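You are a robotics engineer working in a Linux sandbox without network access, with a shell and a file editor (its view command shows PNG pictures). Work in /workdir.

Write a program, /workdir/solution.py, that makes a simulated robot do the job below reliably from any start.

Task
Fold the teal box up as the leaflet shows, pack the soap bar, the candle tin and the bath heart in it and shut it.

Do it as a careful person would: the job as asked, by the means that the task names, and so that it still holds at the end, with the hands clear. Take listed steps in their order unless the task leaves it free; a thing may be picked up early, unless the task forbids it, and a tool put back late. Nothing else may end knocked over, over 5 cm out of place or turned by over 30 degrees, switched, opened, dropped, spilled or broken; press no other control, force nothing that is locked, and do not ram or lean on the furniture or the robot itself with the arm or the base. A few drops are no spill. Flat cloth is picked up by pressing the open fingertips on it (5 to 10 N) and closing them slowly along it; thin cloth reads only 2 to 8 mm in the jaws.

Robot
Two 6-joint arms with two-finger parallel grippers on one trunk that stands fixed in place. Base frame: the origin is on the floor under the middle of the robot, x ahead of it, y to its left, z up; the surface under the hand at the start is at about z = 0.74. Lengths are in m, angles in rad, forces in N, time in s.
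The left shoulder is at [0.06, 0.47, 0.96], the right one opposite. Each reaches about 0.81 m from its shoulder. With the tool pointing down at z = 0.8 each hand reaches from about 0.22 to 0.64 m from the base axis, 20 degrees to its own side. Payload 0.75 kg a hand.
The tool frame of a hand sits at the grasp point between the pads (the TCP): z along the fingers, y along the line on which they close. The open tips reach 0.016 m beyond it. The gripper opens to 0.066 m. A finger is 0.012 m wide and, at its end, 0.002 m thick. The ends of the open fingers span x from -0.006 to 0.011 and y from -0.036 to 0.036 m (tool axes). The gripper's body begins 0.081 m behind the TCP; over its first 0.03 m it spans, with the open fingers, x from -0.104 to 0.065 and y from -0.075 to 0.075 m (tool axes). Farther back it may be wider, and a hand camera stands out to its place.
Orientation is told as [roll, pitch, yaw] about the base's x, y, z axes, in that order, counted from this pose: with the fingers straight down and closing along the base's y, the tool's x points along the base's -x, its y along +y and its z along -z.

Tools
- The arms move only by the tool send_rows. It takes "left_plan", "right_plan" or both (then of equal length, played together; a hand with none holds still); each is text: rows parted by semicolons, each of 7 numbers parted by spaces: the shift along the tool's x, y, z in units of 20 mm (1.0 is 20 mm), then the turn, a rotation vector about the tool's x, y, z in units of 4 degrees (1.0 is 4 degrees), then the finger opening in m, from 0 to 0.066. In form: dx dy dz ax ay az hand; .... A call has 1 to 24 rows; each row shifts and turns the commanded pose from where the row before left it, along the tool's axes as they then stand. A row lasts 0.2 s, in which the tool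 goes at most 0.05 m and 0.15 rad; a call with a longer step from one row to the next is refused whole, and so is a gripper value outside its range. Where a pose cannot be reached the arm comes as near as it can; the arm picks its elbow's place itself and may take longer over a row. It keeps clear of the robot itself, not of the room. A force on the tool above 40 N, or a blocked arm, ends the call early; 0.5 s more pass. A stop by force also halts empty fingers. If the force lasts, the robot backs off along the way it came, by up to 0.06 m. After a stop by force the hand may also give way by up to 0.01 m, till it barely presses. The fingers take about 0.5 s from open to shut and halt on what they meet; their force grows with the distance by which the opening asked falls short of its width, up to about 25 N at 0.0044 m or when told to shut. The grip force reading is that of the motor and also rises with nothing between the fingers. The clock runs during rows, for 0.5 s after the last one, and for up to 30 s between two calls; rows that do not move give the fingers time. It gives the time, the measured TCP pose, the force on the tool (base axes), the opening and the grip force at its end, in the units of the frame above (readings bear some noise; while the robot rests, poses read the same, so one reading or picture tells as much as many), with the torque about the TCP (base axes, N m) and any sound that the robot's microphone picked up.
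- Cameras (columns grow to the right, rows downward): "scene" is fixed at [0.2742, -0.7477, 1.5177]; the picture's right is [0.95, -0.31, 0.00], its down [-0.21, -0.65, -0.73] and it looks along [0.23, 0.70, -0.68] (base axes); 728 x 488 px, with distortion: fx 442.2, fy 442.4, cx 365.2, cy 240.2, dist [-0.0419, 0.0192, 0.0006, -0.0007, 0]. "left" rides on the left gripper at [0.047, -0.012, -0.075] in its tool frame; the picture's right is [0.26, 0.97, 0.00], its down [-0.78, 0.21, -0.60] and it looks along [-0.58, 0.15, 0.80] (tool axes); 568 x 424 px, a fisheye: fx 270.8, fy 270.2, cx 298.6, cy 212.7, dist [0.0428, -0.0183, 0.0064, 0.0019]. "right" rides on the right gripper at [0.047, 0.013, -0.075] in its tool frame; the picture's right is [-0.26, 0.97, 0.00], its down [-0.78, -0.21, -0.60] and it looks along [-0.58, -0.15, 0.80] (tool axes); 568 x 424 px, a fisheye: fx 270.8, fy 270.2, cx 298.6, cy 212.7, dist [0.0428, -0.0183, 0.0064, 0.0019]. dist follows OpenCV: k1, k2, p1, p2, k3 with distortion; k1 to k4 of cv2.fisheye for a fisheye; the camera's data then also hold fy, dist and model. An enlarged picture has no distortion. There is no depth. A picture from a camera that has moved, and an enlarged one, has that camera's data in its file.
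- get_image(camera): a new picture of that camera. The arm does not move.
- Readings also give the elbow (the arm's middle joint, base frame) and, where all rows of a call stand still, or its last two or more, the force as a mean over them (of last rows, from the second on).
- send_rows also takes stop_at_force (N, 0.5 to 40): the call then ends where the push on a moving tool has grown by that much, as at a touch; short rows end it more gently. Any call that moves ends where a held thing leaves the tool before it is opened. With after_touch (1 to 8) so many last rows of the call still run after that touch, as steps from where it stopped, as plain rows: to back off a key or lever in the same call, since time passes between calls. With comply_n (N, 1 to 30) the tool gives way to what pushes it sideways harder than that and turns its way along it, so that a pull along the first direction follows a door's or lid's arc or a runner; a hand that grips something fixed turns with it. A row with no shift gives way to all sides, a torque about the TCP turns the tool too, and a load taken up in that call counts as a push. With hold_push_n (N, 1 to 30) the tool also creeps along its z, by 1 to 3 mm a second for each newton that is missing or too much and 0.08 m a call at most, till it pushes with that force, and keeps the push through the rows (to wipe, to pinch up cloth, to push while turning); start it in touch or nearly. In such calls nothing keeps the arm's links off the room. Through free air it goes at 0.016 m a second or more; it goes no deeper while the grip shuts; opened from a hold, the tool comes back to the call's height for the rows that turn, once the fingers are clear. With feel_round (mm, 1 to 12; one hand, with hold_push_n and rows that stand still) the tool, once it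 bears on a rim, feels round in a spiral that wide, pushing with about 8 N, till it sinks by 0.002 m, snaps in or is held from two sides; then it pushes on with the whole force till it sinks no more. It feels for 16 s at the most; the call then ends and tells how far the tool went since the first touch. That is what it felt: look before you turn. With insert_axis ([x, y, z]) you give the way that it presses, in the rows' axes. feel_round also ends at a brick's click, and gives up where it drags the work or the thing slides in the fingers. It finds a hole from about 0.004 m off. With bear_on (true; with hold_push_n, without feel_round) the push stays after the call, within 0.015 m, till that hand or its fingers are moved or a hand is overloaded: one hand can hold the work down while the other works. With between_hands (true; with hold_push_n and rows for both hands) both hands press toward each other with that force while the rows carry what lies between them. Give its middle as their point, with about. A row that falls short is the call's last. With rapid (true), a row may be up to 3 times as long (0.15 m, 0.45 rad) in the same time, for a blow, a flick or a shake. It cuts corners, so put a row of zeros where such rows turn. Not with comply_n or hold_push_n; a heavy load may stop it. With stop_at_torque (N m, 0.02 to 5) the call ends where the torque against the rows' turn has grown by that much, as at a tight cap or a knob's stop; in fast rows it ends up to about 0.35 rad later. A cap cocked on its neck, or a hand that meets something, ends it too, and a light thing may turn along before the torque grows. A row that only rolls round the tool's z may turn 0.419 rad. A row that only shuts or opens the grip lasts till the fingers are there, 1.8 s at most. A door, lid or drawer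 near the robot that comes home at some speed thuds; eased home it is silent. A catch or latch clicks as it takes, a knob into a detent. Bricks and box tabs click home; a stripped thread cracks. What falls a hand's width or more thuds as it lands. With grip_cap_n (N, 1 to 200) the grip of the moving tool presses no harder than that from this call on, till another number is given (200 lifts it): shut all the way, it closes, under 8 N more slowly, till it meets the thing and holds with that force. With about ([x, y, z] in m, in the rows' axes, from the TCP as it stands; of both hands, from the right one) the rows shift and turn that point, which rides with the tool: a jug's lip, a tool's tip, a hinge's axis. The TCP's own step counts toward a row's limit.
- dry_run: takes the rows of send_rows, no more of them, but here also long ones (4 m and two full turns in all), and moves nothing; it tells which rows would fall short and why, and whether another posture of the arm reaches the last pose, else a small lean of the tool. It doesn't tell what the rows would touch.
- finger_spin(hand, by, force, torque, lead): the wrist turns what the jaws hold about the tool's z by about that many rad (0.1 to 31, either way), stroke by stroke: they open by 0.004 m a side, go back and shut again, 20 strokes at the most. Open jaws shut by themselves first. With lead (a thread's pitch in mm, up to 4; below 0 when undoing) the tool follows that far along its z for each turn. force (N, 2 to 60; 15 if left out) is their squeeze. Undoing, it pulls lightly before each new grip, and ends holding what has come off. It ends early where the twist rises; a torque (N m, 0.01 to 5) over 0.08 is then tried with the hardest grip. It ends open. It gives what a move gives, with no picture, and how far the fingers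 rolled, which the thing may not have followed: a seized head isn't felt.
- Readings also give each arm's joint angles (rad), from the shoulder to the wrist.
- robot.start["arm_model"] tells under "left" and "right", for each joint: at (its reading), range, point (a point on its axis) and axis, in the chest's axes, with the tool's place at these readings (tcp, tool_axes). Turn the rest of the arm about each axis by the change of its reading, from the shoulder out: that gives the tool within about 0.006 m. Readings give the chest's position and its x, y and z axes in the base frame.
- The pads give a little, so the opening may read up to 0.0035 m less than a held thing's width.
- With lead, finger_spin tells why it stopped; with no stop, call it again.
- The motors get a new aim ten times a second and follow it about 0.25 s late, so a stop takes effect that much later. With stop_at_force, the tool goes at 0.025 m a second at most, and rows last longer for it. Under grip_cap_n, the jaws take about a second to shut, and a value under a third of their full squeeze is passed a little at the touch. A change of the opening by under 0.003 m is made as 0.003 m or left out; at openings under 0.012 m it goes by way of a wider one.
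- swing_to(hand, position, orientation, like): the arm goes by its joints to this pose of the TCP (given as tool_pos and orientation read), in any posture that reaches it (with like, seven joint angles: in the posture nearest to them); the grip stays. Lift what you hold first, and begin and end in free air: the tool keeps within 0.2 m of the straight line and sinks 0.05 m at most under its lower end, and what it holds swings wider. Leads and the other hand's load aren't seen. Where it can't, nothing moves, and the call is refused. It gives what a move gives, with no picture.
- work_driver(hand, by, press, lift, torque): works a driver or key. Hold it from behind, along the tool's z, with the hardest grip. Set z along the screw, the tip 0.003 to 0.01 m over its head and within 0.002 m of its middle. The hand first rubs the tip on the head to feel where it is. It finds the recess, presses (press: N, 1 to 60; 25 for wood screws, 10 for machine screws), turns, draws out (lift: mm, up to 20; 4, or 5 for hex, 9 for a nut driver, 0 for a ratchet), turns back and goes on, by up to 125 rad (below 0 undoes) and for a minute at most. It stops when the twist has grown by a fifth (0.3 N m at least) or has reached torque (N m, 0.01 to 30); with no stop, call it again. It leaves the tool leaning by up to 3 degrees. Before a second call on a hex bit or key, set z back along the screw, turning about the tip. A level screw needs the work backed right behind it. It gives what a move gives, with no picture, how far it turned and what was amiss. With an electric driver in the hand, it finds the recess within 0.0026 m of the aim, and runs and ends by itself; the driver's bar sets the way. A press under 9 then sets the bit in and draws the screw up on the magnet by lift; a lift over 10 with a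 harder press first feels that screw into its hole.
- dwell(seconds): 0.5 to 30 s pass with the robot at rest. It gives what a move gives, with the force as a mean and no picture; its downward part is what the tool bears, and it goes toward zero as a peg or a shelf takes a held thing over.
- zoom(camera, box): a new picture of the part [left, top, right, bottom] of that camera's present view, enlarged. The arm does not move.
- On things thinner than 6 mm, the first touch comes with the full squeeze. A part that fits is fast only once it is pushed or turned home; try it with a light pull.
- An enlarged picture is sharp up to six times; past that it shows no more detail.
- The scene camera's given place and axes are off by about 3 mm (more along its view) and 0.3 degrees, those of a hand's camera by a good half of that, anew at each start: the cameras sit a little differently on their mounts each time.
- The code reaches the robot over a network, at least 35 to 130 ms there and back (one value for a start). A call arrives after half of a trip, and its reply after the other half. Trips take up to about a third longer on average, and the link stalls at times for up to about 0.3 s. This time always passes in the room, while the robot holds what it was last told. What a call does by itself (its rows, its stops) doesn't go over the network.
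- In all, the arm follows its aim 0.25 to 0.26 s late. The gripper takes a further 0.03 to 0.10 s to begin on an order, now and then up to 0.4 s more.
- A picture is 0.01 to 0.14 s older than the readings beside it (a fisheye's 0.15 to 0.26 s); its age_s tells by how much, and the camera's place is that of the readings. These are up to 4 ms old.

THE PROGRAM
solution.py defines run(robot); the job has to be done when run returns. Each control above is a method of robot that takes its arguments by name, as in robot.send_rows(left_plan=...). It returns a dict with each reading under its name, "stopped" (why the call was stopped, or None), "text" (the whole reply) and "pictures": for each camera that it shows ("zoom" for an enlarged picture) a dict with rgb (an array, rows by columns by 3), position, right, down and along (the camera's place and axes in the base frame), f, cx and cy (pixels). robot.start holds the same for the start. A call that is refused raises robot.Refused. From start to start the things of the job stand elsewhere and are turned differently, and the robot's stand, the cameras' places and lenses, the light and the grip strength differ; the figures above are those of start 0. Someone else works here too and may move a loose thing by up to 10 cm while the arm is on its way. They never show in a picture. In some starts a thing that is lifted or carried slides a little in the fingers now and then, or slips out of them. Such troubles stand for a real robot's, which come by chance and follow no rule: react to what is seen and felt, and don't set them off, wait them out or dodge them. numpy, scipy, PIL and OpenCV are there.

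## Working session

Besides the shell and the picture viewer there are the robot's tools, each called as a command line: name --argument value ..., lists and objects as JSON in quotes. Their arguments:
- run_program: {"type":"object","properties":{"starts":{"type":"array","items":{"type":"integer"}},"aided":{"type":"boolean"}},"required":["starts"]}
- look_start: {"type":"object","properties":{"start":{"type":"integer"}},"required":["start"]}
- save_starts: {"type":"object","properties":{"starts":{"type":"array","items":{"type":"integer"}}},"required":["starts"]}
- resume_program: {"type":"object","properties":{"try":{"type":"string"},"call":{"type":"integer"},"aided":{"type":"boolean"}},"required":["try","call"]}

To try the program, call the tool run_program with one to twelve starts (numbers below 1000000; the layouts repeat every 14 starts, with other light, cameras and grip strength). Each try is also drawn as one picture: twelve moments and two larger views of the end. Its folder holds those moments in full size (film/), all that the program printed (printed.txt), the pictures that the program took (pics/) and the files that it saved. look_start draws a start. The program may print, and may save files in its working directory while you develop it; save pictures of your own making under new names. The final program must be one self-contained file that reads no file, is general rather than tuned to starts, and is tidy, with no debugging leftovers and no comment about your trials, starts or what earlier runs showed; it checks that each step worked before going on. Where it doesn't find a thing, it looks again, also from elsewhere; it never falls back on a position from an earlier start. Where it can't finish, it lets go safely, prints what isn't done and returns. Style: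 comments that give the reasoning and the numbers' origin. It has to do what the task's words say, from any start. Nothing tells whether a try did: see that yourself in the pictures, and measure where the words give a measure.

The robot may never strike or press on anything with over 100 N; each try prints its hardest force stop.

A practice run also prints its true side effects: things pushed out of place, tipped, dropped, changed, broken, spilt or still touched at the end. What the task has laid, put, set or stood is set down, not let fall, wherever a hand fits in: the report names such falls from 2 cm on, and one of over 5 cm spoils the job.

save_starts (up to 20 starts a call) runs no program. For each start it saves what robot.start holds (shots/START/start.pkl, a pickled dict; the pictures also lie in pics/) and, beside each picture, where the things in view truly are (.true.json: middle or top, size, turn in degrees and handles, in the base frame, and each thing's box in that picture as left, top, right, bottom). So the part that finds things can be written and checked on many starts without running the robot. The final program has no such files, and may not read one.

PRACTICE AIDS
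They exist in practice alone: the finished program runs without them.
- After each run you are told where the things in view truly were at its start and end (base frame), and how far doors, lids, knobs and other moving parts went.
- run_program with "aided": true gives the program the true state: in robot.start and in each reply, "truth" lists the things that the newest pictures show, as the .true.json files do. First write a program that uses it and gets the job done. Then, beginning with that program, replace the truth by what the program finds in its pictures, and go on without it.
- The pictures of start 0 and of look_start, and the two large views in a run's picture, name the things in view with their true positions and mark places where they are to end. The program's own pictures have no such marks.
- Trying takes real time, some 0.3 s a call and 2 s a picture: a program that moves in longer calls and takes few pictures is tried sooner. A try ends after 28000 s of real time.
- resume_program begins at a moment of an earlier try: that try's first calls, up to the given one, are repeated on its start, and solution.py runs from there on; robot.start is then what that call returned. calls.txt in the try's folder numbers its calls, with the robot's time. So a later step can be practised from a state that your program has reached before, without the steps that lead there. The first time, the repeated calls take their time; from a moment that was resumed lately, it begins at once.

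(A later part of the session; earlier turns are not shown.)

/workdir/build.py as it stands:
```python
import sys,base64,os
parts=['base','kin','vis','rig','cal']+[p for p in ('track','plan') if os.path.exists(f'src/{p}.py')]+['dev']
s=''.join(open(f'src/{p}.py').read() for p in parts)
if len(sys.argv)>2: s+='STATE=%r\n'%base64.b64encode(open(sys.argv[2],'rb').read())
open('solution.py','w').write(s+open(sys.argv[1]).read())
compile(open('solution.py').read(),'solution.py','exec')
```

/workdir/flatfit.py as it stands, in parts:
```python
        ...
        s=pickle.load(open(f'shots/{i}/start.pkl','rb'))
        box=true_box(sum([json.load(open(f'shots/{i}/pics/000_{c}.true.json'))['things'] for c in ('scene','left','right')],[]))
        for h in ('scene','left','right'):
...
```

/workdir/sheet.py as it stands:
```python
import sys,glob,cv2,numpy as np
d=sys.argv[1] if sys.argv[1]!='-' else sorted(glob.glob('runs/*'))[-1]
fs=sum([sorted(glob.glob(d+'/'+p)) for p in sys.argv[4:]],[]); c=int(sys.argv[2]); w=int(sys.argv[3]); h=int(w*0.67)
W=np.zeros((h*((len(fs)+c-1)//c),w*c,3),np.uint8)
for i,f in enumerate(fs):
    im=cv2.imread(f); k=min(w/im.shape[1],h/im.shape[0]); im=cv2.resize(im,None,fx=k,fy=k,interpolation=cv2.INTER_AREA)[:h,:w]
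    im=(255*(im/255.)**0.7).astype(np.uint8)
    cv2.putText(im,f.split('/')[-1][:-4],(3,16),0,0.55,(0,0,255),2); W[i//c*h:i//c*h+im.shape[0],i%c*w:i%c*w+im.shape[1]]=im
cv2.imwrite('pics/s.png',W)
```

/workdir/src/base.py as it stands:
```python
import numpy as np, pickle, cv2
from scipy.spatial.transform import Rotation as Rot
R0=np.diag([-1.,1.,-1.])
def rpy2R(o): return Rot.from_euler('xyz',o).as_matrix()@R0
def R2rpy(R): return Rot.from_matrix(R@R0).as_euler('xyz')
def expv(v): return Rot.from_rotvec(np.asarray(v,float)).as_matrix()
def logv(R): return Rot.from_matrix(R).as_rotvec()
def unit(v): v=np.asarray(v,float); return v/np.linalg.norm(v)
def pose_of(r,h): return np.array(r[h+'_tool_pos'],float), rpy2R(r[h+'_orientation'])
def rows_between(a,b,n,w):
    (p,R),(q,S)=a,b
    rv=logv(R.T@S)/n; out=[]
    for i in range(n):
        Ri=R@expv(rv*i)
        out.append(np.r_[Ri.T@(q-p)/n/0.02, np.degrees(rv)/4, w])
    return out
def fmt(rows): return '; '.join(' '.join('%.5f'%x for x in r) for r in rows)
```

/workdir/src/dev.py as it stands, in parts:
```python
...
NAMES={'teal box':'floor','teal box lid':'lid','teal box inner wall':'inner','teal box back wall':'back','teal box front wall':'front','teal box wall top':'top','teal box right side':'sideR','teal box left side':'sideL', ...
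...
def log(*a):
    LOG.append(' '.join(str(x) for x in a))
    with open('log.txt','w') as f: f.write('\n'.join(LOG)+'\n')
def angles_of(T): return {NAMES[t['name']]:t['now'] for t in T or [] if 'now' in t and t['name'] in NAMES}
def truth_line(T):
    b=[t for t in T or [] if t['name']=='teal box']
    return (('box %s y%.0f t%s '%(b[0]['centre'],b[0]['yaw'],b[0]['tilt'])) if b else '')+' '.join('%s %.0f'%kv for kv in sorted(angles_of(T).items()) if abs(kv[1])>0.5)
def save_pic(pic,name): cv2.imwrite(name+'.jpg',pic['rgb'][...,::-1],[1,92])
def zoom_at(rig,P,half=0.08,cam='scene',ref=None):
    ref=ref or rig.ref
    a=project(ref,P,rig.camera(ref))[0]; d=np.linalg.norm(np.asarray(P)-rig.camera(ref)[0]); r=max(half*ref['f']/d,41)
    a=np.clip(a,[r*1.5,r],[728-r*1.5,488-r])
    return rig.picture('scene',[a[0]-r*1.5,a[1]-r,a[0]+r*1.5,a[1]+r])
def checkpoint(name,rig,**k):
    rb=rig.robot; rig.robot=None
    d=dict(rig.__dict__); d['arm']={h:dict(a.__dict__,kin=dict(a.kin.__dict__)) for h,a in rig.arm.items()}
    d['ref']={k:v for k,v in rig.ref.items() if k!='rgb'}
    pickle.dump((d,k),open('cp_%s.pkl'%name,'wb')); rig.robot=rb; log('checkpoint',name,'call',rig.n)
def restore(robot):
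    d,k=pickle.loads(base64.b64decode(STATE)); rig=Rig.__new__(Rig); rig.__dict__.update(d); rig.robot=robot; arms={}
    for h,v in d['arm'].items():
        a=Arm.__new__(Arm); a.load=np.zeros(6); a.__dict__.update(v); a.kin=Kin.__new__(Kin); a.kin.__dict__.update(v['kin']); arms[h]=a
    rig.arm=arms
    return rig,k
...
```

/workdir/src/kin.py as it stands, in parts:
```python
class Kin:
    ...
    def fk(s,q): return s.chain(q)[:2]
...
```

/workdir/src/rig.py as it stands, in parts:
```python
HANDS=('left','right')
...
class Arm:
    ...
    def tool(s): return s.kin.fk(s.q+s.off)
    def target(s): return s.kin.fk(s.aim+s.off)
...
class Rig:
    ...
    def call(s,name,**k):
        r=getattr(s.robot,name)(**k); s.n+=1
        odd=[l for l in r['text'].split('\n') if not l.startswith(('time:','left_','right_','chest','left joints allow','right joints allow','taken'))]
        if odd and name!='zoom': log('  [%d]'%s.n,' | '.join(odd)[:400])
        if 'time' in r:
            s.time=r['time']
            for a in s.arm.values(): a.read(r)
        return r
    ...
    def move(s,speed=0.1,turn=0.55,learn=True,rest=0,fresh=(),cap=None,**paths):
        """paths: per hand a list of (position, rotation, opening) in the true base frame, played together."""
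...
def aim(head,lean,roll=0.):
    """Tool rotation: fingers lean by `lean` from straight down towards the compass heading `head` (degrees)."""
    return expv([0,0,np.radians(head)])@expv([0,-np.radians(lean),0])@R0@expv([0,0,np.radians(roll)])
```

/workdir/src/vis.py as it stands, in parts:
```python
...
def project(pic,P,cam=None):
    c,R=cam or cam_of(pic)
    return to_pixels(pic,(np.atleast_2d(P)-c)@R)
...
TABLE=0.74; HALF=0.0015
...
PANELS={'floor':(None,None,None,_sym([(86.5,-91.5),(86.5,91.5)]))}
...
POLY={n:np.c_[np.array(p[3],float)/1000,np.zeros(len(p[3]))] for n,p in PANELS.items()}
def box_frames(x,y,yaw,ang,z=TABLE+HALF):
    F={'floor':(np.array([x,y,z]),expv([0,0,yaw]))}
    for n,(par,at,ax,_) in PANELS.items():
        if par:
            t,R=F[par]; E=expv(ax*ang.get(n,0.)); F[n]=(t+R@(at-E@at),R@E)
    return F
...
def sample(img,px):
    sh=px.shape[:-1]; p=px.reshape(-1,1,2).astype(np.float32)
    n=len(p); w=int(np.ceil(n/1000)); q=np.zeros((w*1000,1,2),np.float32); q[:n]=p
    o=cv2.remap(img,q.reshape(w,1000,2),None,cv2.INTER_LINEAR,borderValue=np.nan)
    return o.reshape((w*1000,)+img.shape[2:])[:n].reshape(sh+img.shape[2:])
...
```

```bash
cd /workdir; cat >> src/kin.py <<'E'
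UPPER,FORE,WRIST,KINK=0.3058,0.300,0.200,0.1958
def posture(h,P,R):
    """Closed-form joint angles (elbow up, wrist bent down) for rows of tool poses; also elbow, wrist and stretch."""
    s=1. if h=='left' else -1.
    S=np.array([0.06,0.47*s,0.96]); W=P-WRIST*R[:,:,2]; d=W-S
    D=np.linalg.norm(d,axis=1); Dc=np.clip(D,0.1,UPPER+FORE-1e-5)
    head=np.arctan2(d[:,1],d[:,0]); phi=np.arctan2(np.hypot(d[:,0],d[:,1]),d[:,2])
    a1=phi-np.arccos((UPPER**2+Dc**2-FORE**2)/(2*UPPER*Dc)); a2=phi+np.arccos((FORE**2+Dc**2-UPPER**2)/(2*FORE*Dc))
    M=np.einsum('nji,njk->nik',Rot.from_euler('ZY',np.c_[head,a2]).as_matrix(),R)
    q=np.c_[-s*head,a1-KINK,a2-a1+KINK,-s*np.arctan2(M[:,1,2],M[:,0,2]),np.arccos(np.clip(M[:,2,2],-1,1)),-s*np.arctan2(M[:,2,1],-M[:,2,0])]
    E=S+UPPER*np.c_[np.sin(a1)*np.cos(head),np.sin(a1)*np.sin(head),np.cos(a1)]
    return q,E,W,D
E
cat > src/plan.py <<'E'
UP=np.array([0,0,1.]); TIP=0.016; TIP_X=0.0035; OPEN=0.066
def axes(z,n,flip=None):
    """Tool rotation with the fingers along z, closing along +-n; the big camera block (-x) goes on top or to `flip`."""
    z=unit(z); y=unit(n-z*(n@z)); x=np.cross(y,z)
    if (x@(UP if flip is None else flip))>0: x,y=-x,-y
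    return np.c_[x,y,z]
def jaws(n,down,lean,flip):
    """Tool rotation closing along n (y = flip*n), the fingers along `down` turned by `lean` degrees about n."""
    y=unit(n)*flip; z=expv(unit(n)*np.radians(lean))@unit(down-y*(y@down))
    return np.c_[np.cross(y,z),y,z]
def at_tip(P,R,w=0.,pad=None):
    """Pose that puts the middle of the finger ends at P; with pad, the end of the finger whose pad faces that way."""
    off=R@[TIP_X,0,TIP]
    if pad is not None: off=off-R[:,1]*np.sign(R[:,1]@pad)*w/2
    return np.asarray(P)-off,R,w
def tip_drop(R,pad=None):
    """How far the finger end's lowest corner lies under the point that at_tip places."""
    return 0.0052*abs(R[2,0])+0.0017*(abs(R[2,1]) if pad is None else max(0,R[2,1]*np.sign(R[:,1]@pad)))
def tip_of(a,pad=None):
    p,R=a.tool(); return p-at_tip(np.zeros(3),R,a.width,pad)[0]
def pressing(pose,*forces):
    """The pose with the wrench (about the TCP) of forces given as (point, force)."""
    return tuple(pose[:3])+(sum(np.r_[F,np.cross(P-pose[0],F)] for P,F in forces),)
def raised(pose,d): return (pose[0]+(UP*d if np.isscalar(d) else d),)+tuple(pose[1:3])
BODY=np.array([[0,-55,-98,22],[0,-18,-98,22],[0,18,-98,22],[0,55,-98,22],[0,0,-140,44],[0,0,-190,38],[-80,0,-108,31],[-45,0,-115,22],[47,0,-80,18]])/1000
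FINGER=np.array([[3,2,8,7],[3,5,-8,11],[2,9,-28,17],[1,13,-54,26]])/1000
def balls(h,path):
    P=np.array([x[0] for x in path]); R=np.array([x[1] for x in path]); w=np.array([x[2] for x in path])
    q,E,W,D=posture(h,P,R); S=np.tile(np.vstack([FINGER,FINGER*[1,-1,1,1],BODY]),(len(P),1,1))
    S[:,:4,1]+=w[:,None]/2; S[:,4:8,1]-=w[:,None]/2
    C=P[:,None]+np.einsum('nij,nkj->nki',R,S[...,:3]); f=np.array([.17,.34,.5,.7])[None,:,None]
    return q,D,np.concatenate([C,W[:,None]*(1-f)+E[:,None]*f],1),np.r_[S[0,:,3],[0.036]*4]
def gap_to_panels(frames,C,r):
    best=np.full(C.shape[:-1],9.)
    for n,(t,R) in frames.items():
        X=(C-t)@R; lo,hi=POLY[n].min(0),POLY[n].max(0)
        best=np.minimum(best,np.linalg.norm(X-np.clip(X,lo,hi),axis=-1))
    return (best-r).min()
def strain(h,path,frames=None,other=None,why=False):
    """How awkward a path is: 0 with room to spare, 1 and more for each limit that it reaches."""
    q,D,C,r=balls(h,path); q=np.degrees(q); body=slice(8,None)
    s=dict(reach=(0.600-D.max())/0.025,bend=(q[:,4].min()-12)/14,wrist=(121-q[:,4].max())/10,roll=(170-np.abs(q[:,[3,5]]).max())/20,
           jump=(150-np.abs(np.diff(q,axis=0)).max(initial=0))/60,shoulder=(67-q[:,1].max())/8,table=((C[:,body,2]-r[body]).min()-TABLE-0.003)/0.015)
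    if frames: s['box']=(gap_to_panels(frames,C[:,body],r[body])-0.003)/0.015
    if other is not None:
        s['hand']=((np.linalg.norm(C[:,:,None,None]-other[0][None,None],axis=-1)-r[:,None,None]-other[1]).min()-0.005)/0.03
    if why: return {k:round(v,2) for k,v in s.items() if v<1}
    return sum(max(0,1-v)**2+5*(v<0) for v in s.values())
def best_of(h,options,frames=None,other=None,tag=''):
    """options: (dislike, path, what); gives the one that is easiest for the arm."""
    cost=[o[0]+strain(h,o[1],frames,other) for o in options]; o=options[int(np.argmin(cost))]
    log('   plan',tag,h,o[2],'cost %.2f'%min(cost),strain(h,o[1],frames,other,True))
    return o[1],o[2]
def arc_to(a,goal):
    """Waypoints from the arm's present aim to goal, straight in joint space."""
    q0=a.aim+a.off; q1=posture(a.name,goal[0][None],goal[1][None])[0][0]
    n=int(np.abs(q1-q0).max()/0.09)+1
    return [a.kin.fk(q0+(q1-q0)*k/n)+(a.grip+(goal[2]-a.grip)*k/n,) for k in range(1,n)]+[goal]
class Box:
    def __init__(s,pose): s.pose=np.array(pose,float); s.ang={}
    def frames(s,**ang): return box_frames(*s.pose,{n:np.radians(v) for n,v in {**s.ang,**ang}.items()})
    def at(s,name,u,v,w=0,**ang):
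        t,R=s.frames(**ang)[name]; return t+R@[u,v,w]/1000
    def hinge(s,name,where=0,**ang):
        """A point on the crease, `where` mm along it, and the parent's axes: outward, inner normal, along the crease."""
        par,at,ax,_=PANELS[name]; t,R=s.frames(**ang)[par]
        return t+R@(at+np.abs(ax)*where/1000),R@np.cross(UP,ax),R[:,2],R@np.abs(ax)
    def local(s,P): return expv([0,0,-s.pose[2]])@(P-np.r_[s.pose[:2],TABLE])*1000
E
cat > src/ops.py <<'E'
LENGTH=dict(side=50.3,wing=42.3,flap=42.,top=54.7,fear=58.5,bear=57.7,front=51.1,back=51.1,lid=173.)
LEANS=range(-45,46,5)
def length(name): return LENGTH[name.rstrip('LR')]/1000
def other(h): return HANDS[1-HANDS.index(h)]
class Job:
    def __init__(s,rig,box): s.rig=rig; s.box=box; s.arm=rig.arm
    def here(s,h): return s.arm[h].target()+(s.arm[h].grip,)
    def balls(s,h,path=None): return balls(h,path or [s.here(h)])[2:]
    def lift(s,height=0.07,hands=HANDS):
        up={h:[raised(s.here(h),max(0,TABLE+height+TIP-s.here(h)[0][2]))] for h in hands}
        up={h:p for h,p in up.items() if p[0][0][2]>s.here(h)[0][2]+0.003}
        if up: s.rig.move(speed=0.15,learn=False,**up)
    def travel(s,**goals):
        ways={h:arc_to(s.arm[h],g) for h,g in goals.items()}
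        for h in ways:
            n=max(map(len,ways.values())); full={k:(ways[k]+[ways[k][-1]]*n)[:n] if k in ways else [s.here(k)]*n for k in HANDS}
            w=[strain(h,[full[h][i]],s.box.frames(),balls(other(h),[full[other(h)][i]])[2:],True) for i in range(n)]
            bad={k:min(x.get(k,1) for x in w) for k in ('hand','box','table')}
            if min(bad.values())<0: log('   TRAVEL',h,bad)
        return s.rig.move(speed=0.22,turn=0.7,**ways)
    def home(s,h):
        k=1 if h=='left' else -1
        return np.array([0.33,0.27*k,0.93]),aim(-35*k,5),s.arm[h].grip
    def park(s,*hands):
        s.lift(0.09,hands); s.travel(**{h:s.home(h) for h in hands})
    def plan_hold(s,h,spots,avoid,frames,force=22):
        opts=[]
        for k,P in enumerate(spots):
            base=np.degrees(np.arctan2(P[1]-(0.47 if h=='left' else -0.47),P[0]-0.06))
            for dh in (-40,-20,0,20,40):
                for lean in (10,20,30,40,50,58):
                    for roll in (0,90,-90,160,-160):
                        R=aim(base+dh,lean,roll); Q=P+UP*tip_drop(R)
                        opts.append((lean/150+k*0.1+abs(roll)/1000,[at_tip(Q,R)],(Q,R)))
        cost=[o[0]+strain(h,o[1],frames,avoid) for o in opts]; o=opts[int(np.argmin(cost))]; Q,R=o[2]
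        log('   hold',h,s.box.local(Q),'lean %.0f cost %.2f'%(np.degrees(np.arccos(-R[2,2])),min(cost)),strain(h,o[1],frames,avoid,True))
        return pressing(at_tip(Q,R),(Q,-UP*force))
    def pry(s,h,name,wheres,roll=36,cap=17):
        L=length(name); margin=OPEN-L-0.010 if L<0.052 else 0.006
        def G(o,out,lean,flip,a,z,w,wc=None,fi=0,fo=0):
            a=np.radians(a-2.9); n=-out*np.cos(a)-UP*np.sin(a); R=jaws(n,-UP,lean,flip)
            P=o+out*(L+margin-OPEN)+UP*(HALF+z+tip_drop(R,-n)); p=at_tip(P,R,w,-n)
            return pressing((p[0],R,w if wc is None else wc),(P,-UP*fi),(P-n*w,-UP*fo))
        opts=[]
        for k,where in enumerate(wheres):
            o,out,_,_=s.box.hinge(name,where); o[2]=TABLE+HALF
            opts+=[(abs(b)/20+0.1*k,[G(o,out,b,f,a,0,OPEN) for a in (0,roll/2,roll)],(where,b,f)) for b in LEANS for f in (1,-1)]
        _,(where,b,f)=best_of(h,opts,s.box.frames(),s.balls(other(h)),'pry '+name)
        o,out,_,_=s.box.hinge(name,where); o[2]=TABLE+HALF; g=lambda *a,**k:G(o,out,b,f,*a,**k); a=s.arm[h]; mv=lambda p,**k:s.rig.move(**{h:p},**k)
        s.travel(**{h:g(0,0.07,OPEN)}); mv([g(0,0.006,OPEN)]); mv([g(0,0.003,OPEN)]); mv([g(0,0.002,OPEN)])
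        mv([g(0,0,OPEN,fi=22,fo=3)],speed=0.02); note(s,'down',h,-out)
        mv([g(0,0,OPEN-margin,0.035,fi=22,fo=3)],cap=cap,rest=4); note(s,'squeeze',h,-out)
        w=a.width; mv([g(x,0,w-0.003*x/roll,0.035,fi=25) for x in np.linspace(3,roll,8)],turn=0.25); note(s,'rolled',h,-out)
        mv([g(roll,0,OPEN,fi=5)],rest=1); mv([g(roll,0.07,OPEN)],cap=200,learn=False)
    def sweep_path(s,name,where,b,f,angles,w=OPEN):
        o,out,up,_=s.box.hinge(name,where); L=length(name); R=jaws(out,-up,b,f); path=[]
        for th in angles:
            t=np.radians(th); d=out*np.cos(t)+up*np.sin(t); back=out*np.sin(t)-up*np.cos(t)
            if th<90:
                E=o+d*L+back*HALF; P=E-up*min(0.013-0.004*th/90,E[2]-TABLE-0.002-tip_drop(R))
            else: P=o+d*(L-0.009)+back*HALF+up*tip_drop(R)*np.sin(t-np.pi/2)
            path.append(pressing(at_tip(P,R,w,-out),(P,-back*5)))
        return path
    def sweep(s,h,name,wheres,spots,top=140):
        a0=s.box.ang.get(name,0); angles=np.r_[np.arange(a0,top-5,12),top]; out=s.box.hinge(name)[1]
        opts=[(abs(b)/60+0.1*k,s.sweep_path(name,where,b,f,angles[::3]),(where,b,f)) for k,where in enumerate(wheres) for b in LEANS for f in (1,-1)]
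        fr=s.box.frames(**{name:90}); _,pick=best_of(h,opts,fr,None,'sweep '+name); path=s.sweep_path(name,*pick,angles)
        first=raised(path[0],out*0.010); g=other(h); hold=s.plan_hold(g,spots,s.balls(h,path+[raised(first,0.06)]),fr)
        s.travel(**{h:raised(first,0.06),g:raised(hold,0.07)})
        s.rig.move(**{h:[first],g:[raised(hold,0.003)]}); s.rig.move(**{h:[first],g:[hold]})
        s.rig.move(speed=0.06,rest=2,**{h:path}); note(s,'swept',h,-out)
        back=s.sweep_path(name,*pick,[top-20,100,80]); back=[x[:3] for x in back]
        s.rig.move(learn=False,**{h:back+[raised(back[-1],out*0.012),raised(back[-1],out*0.012+UP*0.04)]}); note(s,'free',h,-out)
E
cat >> src/dev.py <<'E'
GAUGE=np.array([-0.0026,-0.0008])
FAKE=False
def note(job,tag,h,pad=None,pic=None):
    r=job.rig.call('dwell',seconds=0.5); a=job.arm[h]
    log('%-9s'%tag,'#%d'%job.rig.n,h[0],job.box.local(tip_of(a,pad)),'F',a.force,'w %.1f sq %.1f'%(a.width*1000,a.squeeze),truth_line(r['truth']))
def snap(job,P=None,half=0.17,name=None):
    save_pic(zoom_at(job.rig,job.box.at('floor',0,0,30) if P is None else P,half),name or 'p%03d'%job.rig.n)
def sense(job,**guess):
    job.box.ang.update(guess)
    if FAKE: return
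    T=job.rig.call('get_image',camera='scene')['truth']; job.box.ang.update(angles_of(T)); N={NAMES[t['name']]:t for t in T if t['name'] in NAMES}
    F=job.box.frames(); mid=lambda n:(POLY[n].min(0)+POLY[n].max(0))/2
    names=[n for n in N if not n.startswith('wing')]
    A=np.array([job.box.local(F[n][0]+F[n][1]@mid(n))[:2]/1000 for n in names]); Bt=np.array([N[n]['centre'][:2] for n in names])+GAUGE
    a,b=A-A.mean(0),Bt-Bt.mean(0); yaw=np.arctan2((a[:,0]*b[:,1]-a[:,1]*b[:,0]).sum(),(a*b).sum())
    job.box.pose=np.r_[Bt.mean(0)-expv([0,0,yaw])[:2,:2]@A.mean(0),yaw]
    log('sense',job.box.pose[:2]*1000,'%.1f'%np.degrees(yaw),{n:round(v) for n,v in job.box.ang.items() if abs(v)>1.5})
def resume(robot):
    rig,k=restore(robot); box=Box(k['box']); box.ang=k.get('ang',{}); return Job(rig,box)
def keep(job,name): checkpoint(name,job.rig,box=job.box.pose,ang=dict(job.box.ang))
E
sed -i "s/for p in ('track','plan')/for p in ('track','plan','ops')/" build.py
cat > exp/f1.py <<'E'
def run(robot):
    j=resume(robot); B=j.box; sense(j); j.park('left','right')
    j.pry('right','flap',[0,30,-30]); sense(j,flap=15)
    j.sweep('right','flap',[0],[B.at('back',0,120,1.5),B.at('floor',0,70,1.5)],top=172); sense(j,flap=80); snap(j,B.at('lid',0,280))
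    j.park('left','right')
    j.pry('right','wingL',[10,30]); sense(j,wingL=15)
    j.sweep('right','wingL',[0],[B.at('lid',50,160,1.5),B.at('back',50,120,1.5)],top=172); sense(j,wingL=80); snap(j,B.at('lid',0,280))
    j.park('left','right'); keep(j,'a')
E
python3 build.py exp/f1.py runs/006_start4/cp_cal.pkl; python3 fake.py v | grep -v '^[a-z]* *#'
```

```text
fake ok: 74 s, least wrist bend {'left': 31, 'right': 20}
  [24] 
   plan pry flap right (0, 0, 1) cost 0.00 {}
  [25] 
  [26] 
  [27] 
  [28] 
  [29] 
  [30] 
  [31] 
  [32] 
  [33] 
  [34] 
  [35] 
  [36] 
   plan sweep flap right (0, 0, -1) cost 0.00 {}
   hold left [ 0.  70.   4.8] lean 20 cost 0.23 {}
  [37] 
  [38] 
  [39] 
  [40] 
  [41] 
  [42] 
  [43] 
  [45] 
  [46] 
   plan pry wingL right (10, 0, 1) cost 0.07 {'bend': np.float64(0.74)}
  [47] 
  [48] 
  [49] 
  [50] 
  [51] 
  [52] 
  [53] 
  [54] 
  [55] 
  [56] 
  [57] 
  [58] 
   plan sweep wingL right (0, 0, 1) cost 0.00 {}
   hold left [ 50.  120.    5.6] lean 30 cost 0.30 {}
  [59] 
  [60] 
  [61] 
  [62] 
  [63] 
  [64] 
  [65] 
  [66] 
  [68] 
  [69] 
checkpoint a call 69
```

```bash
cd /workdir; sed -i "s/if not l.startswith(('time:'/if l and not l.startswith(('time:'/" src/rig.py; sed -i 's/{k:round(v,2) for k,v in s.items() if v<1}/{k:round(float(v),2) for k,v in s.items() if v<1}/' src/plan.py; python3 build.py exp/f1.py runs/006_start4/cp_cal.pkl; python3 fake.py
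cat > L <<'E'
#!/bin/bash
cd /workdir; cat $(ls -d runs/* | tail -1)/log.txt | cut -c1-${1:-230}
E
chmod +x L
```

```text
fake ok: 74 s, least wrist bend {'left': 31, 'right': 20}
```

resume_program --try "006_start4" --call 23 --aided true

```text
start 4: the program ran to its end; ended at 111 s after 52 calls; force stops 0; side effects: none; picture: runs/019_start4/film.png
truly, at the start (base frame, m): teal box middle [0.368, -0.004, 0.741], turned 178.0 degrees; soap bar middle [0.3, 0.245, 0.752], turned 112.0 degrees; teal box inside top [0.368, -0.006, 0.743], turned 178.0 degrees; candle tin middle [0.528, -0.404, 0.753], turned 135.0 degrees; bath heart middle [0.546, 0.358, 0.751], turned 119.0 degrees; teal box back wall middle [0.364, -0.121, 0.741], turned to -0.0 degrees (shut 90.0, open 0.0); teal box right back ear middle [0.252, -0.117, 0.741], turned to 0.0 degrees (shut 90.0, open 0.0); teal box right side middle [0.256, 0.0, 0.741], turned to 0.0 degrees (shut 90.0, open 0.0); teal box left back ear middle [0.476, -0.124, 0.741], turned to 0.0 degrees (shut 90.0, open 0.0); teal box lid middle [0.361, -0.233, 0.741], turned to 0.0 degrees (shut 90.0, open 0.0); teal box left side middle [0.48, -0.008, 0.741], turned to 0.0 degrees (shut 90.0, open 0.0); teal box right lid wing middle [0.259, -0.233, 0.741], turned to 0.0 degrees (shut 90.0, open 0.0); teal box inner wall middle [0.374, 0.171, 0.741], turned to 0.0 degrees (shut 90.0, open 0.0); teal box wall top middle [0.373, 0.142, 0.741], turned to -0.0 degrees (shut 90.0, open 0.0); teal box right front ear middle [0.26, 0.117, 0.741], turned to -0.0 degrees (shut 90.0, open 0.0); teal box front wall middle [0.372, 0.113, 0.741], turned to -0.0 degrees (shut 90.0, open 0.0)
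truly, at the end (base frame, m): teal box middle [0.362, 0.013, 0.742], turned 177.0 degrees; soap bar middle [0.298, 0.256, 0.752], turned 106.0 degrees; teal box inside top [0.362, 0.011, 0.743], turned 177.0 degrees; candle tin middle [0.528, -0.404, 0.753], turned 135.0 degrees; bath heart middle [0.546, 0.358, 0.751], turned 119.0 degrees; teal box lid flap middle [0.345, -0.301, 0.763], turned to 93.9 degrees (shut 90.0, open 0.0); teal box lid middle [0.349, -0.216, 0.741], turned to 0.0 degrees (shut 90.0, open 0.0); teal box inner wall middle [0.372, 0.187, 0.742], turned to 0.0 degrees (shut 90.0, open 0.0); teal box right lid wing middle [0.247, -0.214, 0.742], turned to 0.1 degrees (shut 90.0, open 0.0); teal box wall top middle [0.371, 0.159, 0.741], turned to 0.0 degrees (shut 90.0, open 0.0); teal box left lid wing middle [0.451, -0.225, 0.742], turned to 2.6 degrees (shut 90.0, open 0.0); teal box front wall middle [0.369, 0.13, 0.742], turned to -0.0 degrees (shut 90.0, open 0.0); teal box right front ear middle [0.257, 0.137, 0.742], turned to 0.0 degrees (shut 90.0, open 0.0); teal box back wall middle [0.356, -0.104, 0.742], turned to -0.0 degrees (shut 90.0, open 0.0); teal box right back ear middle [0.244, -0.097, 0.742], turned to 0.0 degrees (shut 90.0, open 0.0); teal box left back ear middle [0.468, -0.11, 0.742], turned to 0.0 degrees (shut 90.0, open 0.0)
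truly, parts that move: teal box back wall turns from 90 (shut) to 0 (open) degrees: -0 at the start, -0 to -0 on the way, -0 at the end; teal box right back ear turns from 90 (shut) to 0 (open) degrees: 0 at the start, 0 to 0 on the way, 0 at the end; teal box right side turns from 90 (shut) to 0 (open) degrees: 0 at the start, 0 to 0 on the way, 0 at the end; teal box left back ear turns from 90 (shut) to 0 (open) degrees: 0 at the start, 0 to 0 on the way, 0 at the end; teal box lid turns from 90 (shut) to 0 (open) degrees: 0 at the start, 0 to 0.1 on the way, 0 at the end; teal box left side turns from 90 (shut) to 0 (open) degrees: 0 at the start, 0 to 0 on the way, 0 at the end; teal box right lid wing turns from 90 (shut) to 0 (open) degrees: 0 at the start, 0 to 0.1 on the way, 0.1 at the end; teal box inner wall turns from 90 (shut) to 0 (open) degrees: 0 at the start, 0 to 0 on the way, 0 at the end
```

```bash
cd /workdir; ./L; python3 sheet.py - 2 480 'p*.jpg'
```

```text
sense [365.5  -4.7] 178.1 {}
   plan pry flap right (0, 0, 1) cost 0.00 {}
down      #31 r [  1.4 371.4  -0.4] F [-5.  -1.  28.7] w 65.9 sq 0.2 box [0.368, -0.004, 0.741] y178 t0 
squeeze   #33 r [  0.7 358.9  -0.1] F [-7.1 -6.5 33.6] w 50.0 sq 15.9 box [0.369, -0.006, 0.742] y178 t0 
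rolled    #35 r [  0.8 349.6  25.8] F [-6.6 -7.3 27.9] w 39.7 sq 16.0 box [0.369, -0.005, 0.742] y178 t0 flap 37
sense [366.9   1.2] 178.5 {'flap': 15}
   plan sweep flap right (0, 0, -1) cost 0.00 {}
   hold left [ 0.  70.   4.8] lean 20 cost 0.23 {}
swept     #43 r [ -3.6 282.2   7.1] F [-1.2 -1.5  5.6] w 65.9 sq 0.1 box [0.37, 0.002, 0.741] y178 t0 flap 172
free      #45 r [ -2.7 339.5  72.3] F [-0.9  0.5 -1.9] w 65.9 sq 0.1 box [0.37, 0.002, 0.741] y178 t0 flap 94
sense [367.    1.2] 178.5 {'flap': 94}
   plan pry wingL right (10, 0, 1) cost 0.06 {'bend': 0.76}
down      #55 r [-137.2  239.    -0.4] F [-1.9  0.1 28.2] w 65.1 sq 0.0 box [0.366, 0.006, 0.742] y178 t0 flap 94
squeeze   #57 r [-121.9  239.2   -0.1] F [ 1.4 -0.9 19.6] w 48.6 sq 15.9 box [0.367, 0.006, 0.742] y178 t0 flap 94
rolled    #59 r [-103.8  240.3   22.3] F [ 4.4  1.9 10.8] w 35.4 sq 0.1 box [0.367, 0.006, 0.742] y178 t0 flap 94 wingL 2
sense [362.1   5.4] 177.8 {'wingL': 2, 'flap': 94}
   plan sweep wingL right (0, 0, 1) cost 0.00 {}
   hold left [ 50.  160.    6.3] lean 40 cost 0.27 {}
swept     #68 r [-46.3 230.5   4.3] F [0.9 0.1 1.4] w 65.9 sq 0.1 box [0.365, 0.006, 0.742] y178 t0 flap 94 wingL 3
free      #70 r [-104.9  230.8   69.8] F [-0.8  0.3 -1.8] w 65.9 sq 0.1 box [0.365, 0.006, 0.742] y178 t0 flap 94 wingL 3
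sense [362.2   5.3] 177.8 {'wingL': 3, 'flap': 94}
checkpoint a call 75
```

```bash
cd /workdir; cat lay.py | head -40; python3 - <<'E'
import json
d=json.load(open('/workdir/shots/5/pics/000_scene.true.json')) if __import__('os').path.exists('/workdir/shots/5/pics/000_scene.true.json') else None
print(type(d)); 
L=d if isinstance(d,list) else d.get('things',d)
for t in L:
    if 'teal' not in t['name']: print(t)
E
ls shots/5 shots/5/pics
```

```text
from flatfit import *
W=np.zeros((200*5,390*3+0,3),np.uint8)
s_=0.0036
for i in range(14):
    s=pickle.load(open(f'shots/{i}/start.pkl','rb')); pic=s['pictures']['scene']
    Y,X=np.meshgrid(np.arange(390)*-s_+0.7,np.arange(200)*-s_+0.82)
    P=np.c_[X.ravel(),Y.ravel(),np.full(X.size,0.74)]
    im=np.nan_to_num(sample(pic['rgb'].astype(np.float32),project(pic,P))).reshape(200,390,3).astype(np.uint8).copy()
    for x in (0.2,0.3,0.4,0.5,0.6): cv2.line(im,(0,int((0.82-x)/s_)),(390,int((0.82-x)/s_)),(255,0,0),1)
    for y in (-0.4,-0.2,0,0.2,0.4): cv2.line(im,(int((0.7-y)/s_),0),(int((0.7-y)/s_),200),(255,0,0) if y else (255,255,0),1)
    cv2.putText(im,str(i),(5,20),0,0.7,(255,255,0),2)
    W[i//3*200:i//3*200+200,i%3*390:i%3*390+390]=im
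    print(i,pic['position'],pic['f'],end='; ')
cv2.imwrite('pics/s.png',W[...,::-1])
<class 'dict'>
{'name': 'soap bar', 'centre': [0.232, 0.289, 0.752], 'size': [0.075, 0.05, 0.024], 'yaw': -63.0, 'tilt': 0, 'foot_top_z': [0.74, 0.764], 'box': [322, 138, 341, 156]}
{'name': 'candle tin', 'centre': [0.378, -0.512, 0.753], 'size': [0.052, 0.052, 0.027], 'yaw': 132.0, 'tilt': 0, 'foot_top_z': [0.74, 0.767], 'box': [443, 390, 472, 420]}
{'name': 'bath heart', 'centre': [0.402, 0.317, 0.751], 'size': [0.05, 0.045, 0.022], 'yaw': 137.0, 'tilt': 0, 'foot_top_z': [0.74, 0.762]}
{'name': 'leaflet', 'centre': [0.62, 0.036, 0.873], 'size': [0.42, 0.193, 0.265], 'yaw': -80.0, 'tilt': 0, 'foot_top_z': [0.74, 1.005], 'box': [421, 69, 581, 264]}
shots/5:
pics
start.pkl

shots/5/pics:
000_left.json
000_left.png
000_left.true.json
000_right.json
000_right.png
000_right.true.json
000_scene.json
000_scene.png
000_scene.true.json
```

View /workdir/pics/ortho.png

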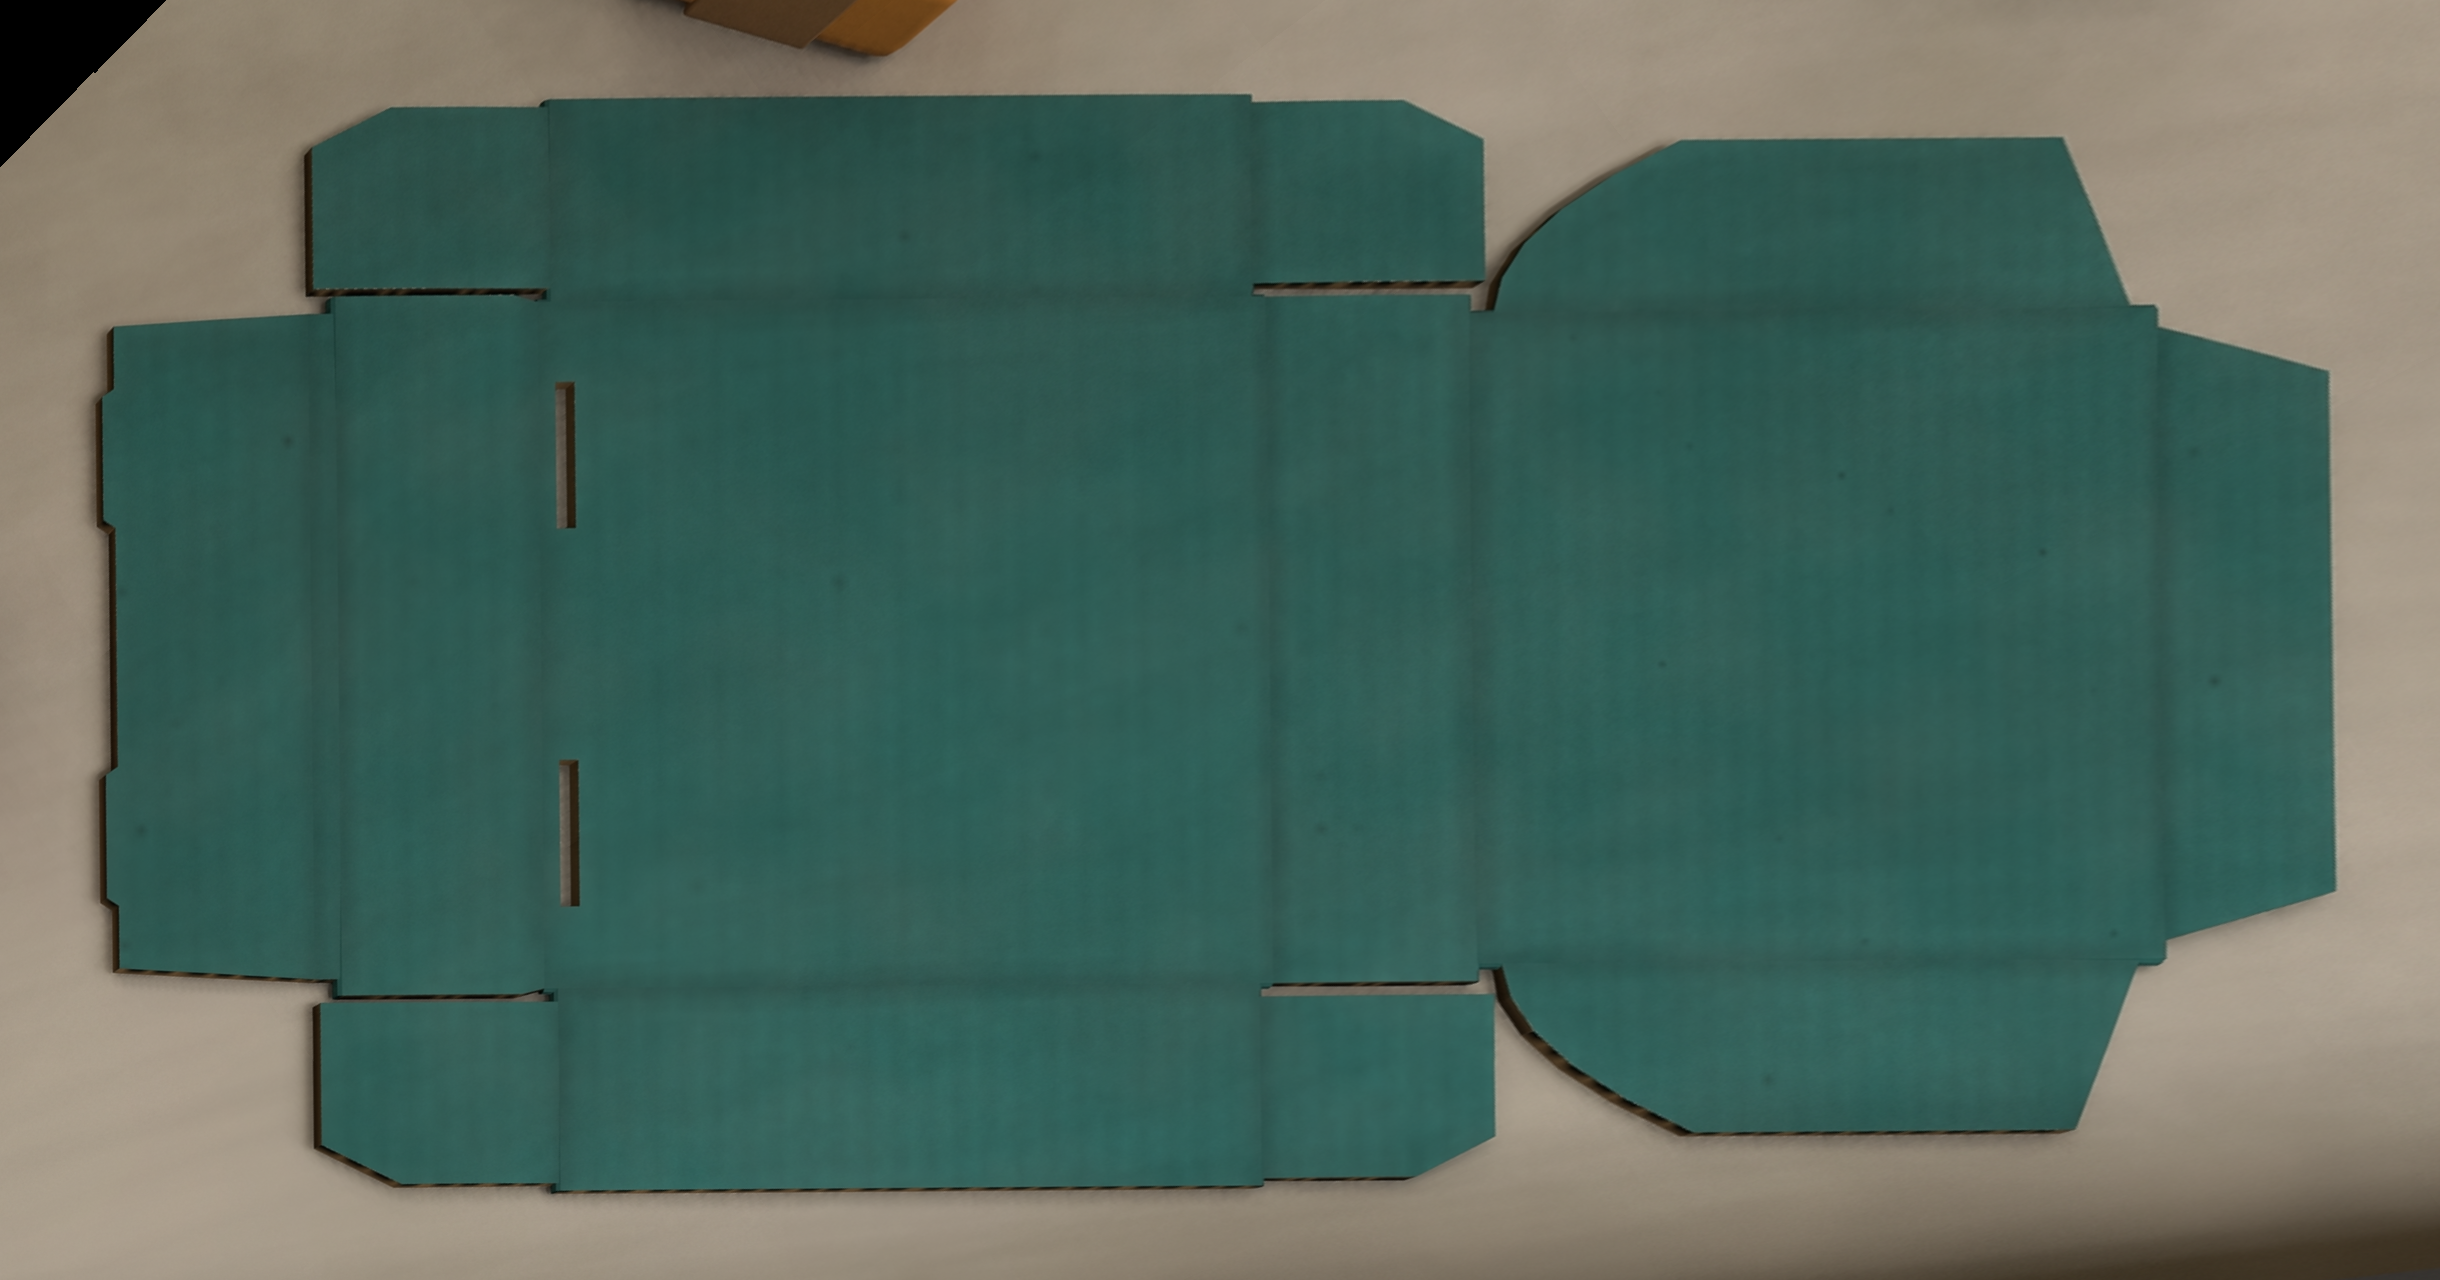

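```bash
cd /workdir; cat > lay2.py <<'E'
from flatfit import *
import json
W=np.zeros((190*5,380*3+0,3),np.uint8)
s_=0.0036
px=lambda P:np.c_[(0.68-P[:,1])/s_,(0.78-P[:,0])/s_].round().astype(np.int32)
for i in range(14):
    s=pickle.load(open(f'shots/{i}/start.pkl','rb')); pic=s['pictures']['scene']
    Y,X=np.meshgrid(np.arange(380)*-s_+0.68,np.arange(190)*-s_+0.78)
    P=np.c_[X.ravel(),Y.ravel(),np.full(X.size,0.74)]
    im=np.nan_to_num(sample(pic['rgb'].astype(np.float32),project(pic,P))).reshape(190,380,3); im=(255*(im/255)**0.7).astype(np.uint8).copy()
    for x in (0.175,0.4,0.6): cv2.line(im,(0,int((0.78-x)/s_)),(390,int((0.78-x)/s_)),(255,0,0),1)
    cv2.line(im,(189,0),(189,200),(255,255,0),1)
    T={}
    for c in ('scene','left','right'):
        d=json.load(open(f'shots/{i}/pics/000_{c}.true.json')); T.update({t['name']:t for t in d.get('things',d)})
    for n,t in T.items():
        if 'teal' in n: continue
        a,b=np.array(t['size'][:2])/2; Q=np.array([[a,b],[-a,b],[-a,-b],[a,-b]])@expv([0,0,np.radians(t['yaw'])])[:2,:2].T+t['centre'][:2]
        cv2.polylines(im,[px(Q)],True,(0,0,255),1)
        if n=='leaflet': print(i,t['centre'][:2],t['yaw'],end='; ')
        elif n not in ('soap bar','candle tin','bath heart'): print('OTHER',n)
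    cv2.putText(im,str(i),(5,20),0,0.7,(255,255,0),2)
    W[i//3*190:i//3*190+190,i%3*380:i%3*380+380]=im
cv2.imwrite('pics/s.png',W[...,::-1])
E
python3 lay2.py
```

```text
5 [0.62, 0.036] -80.0; 
```

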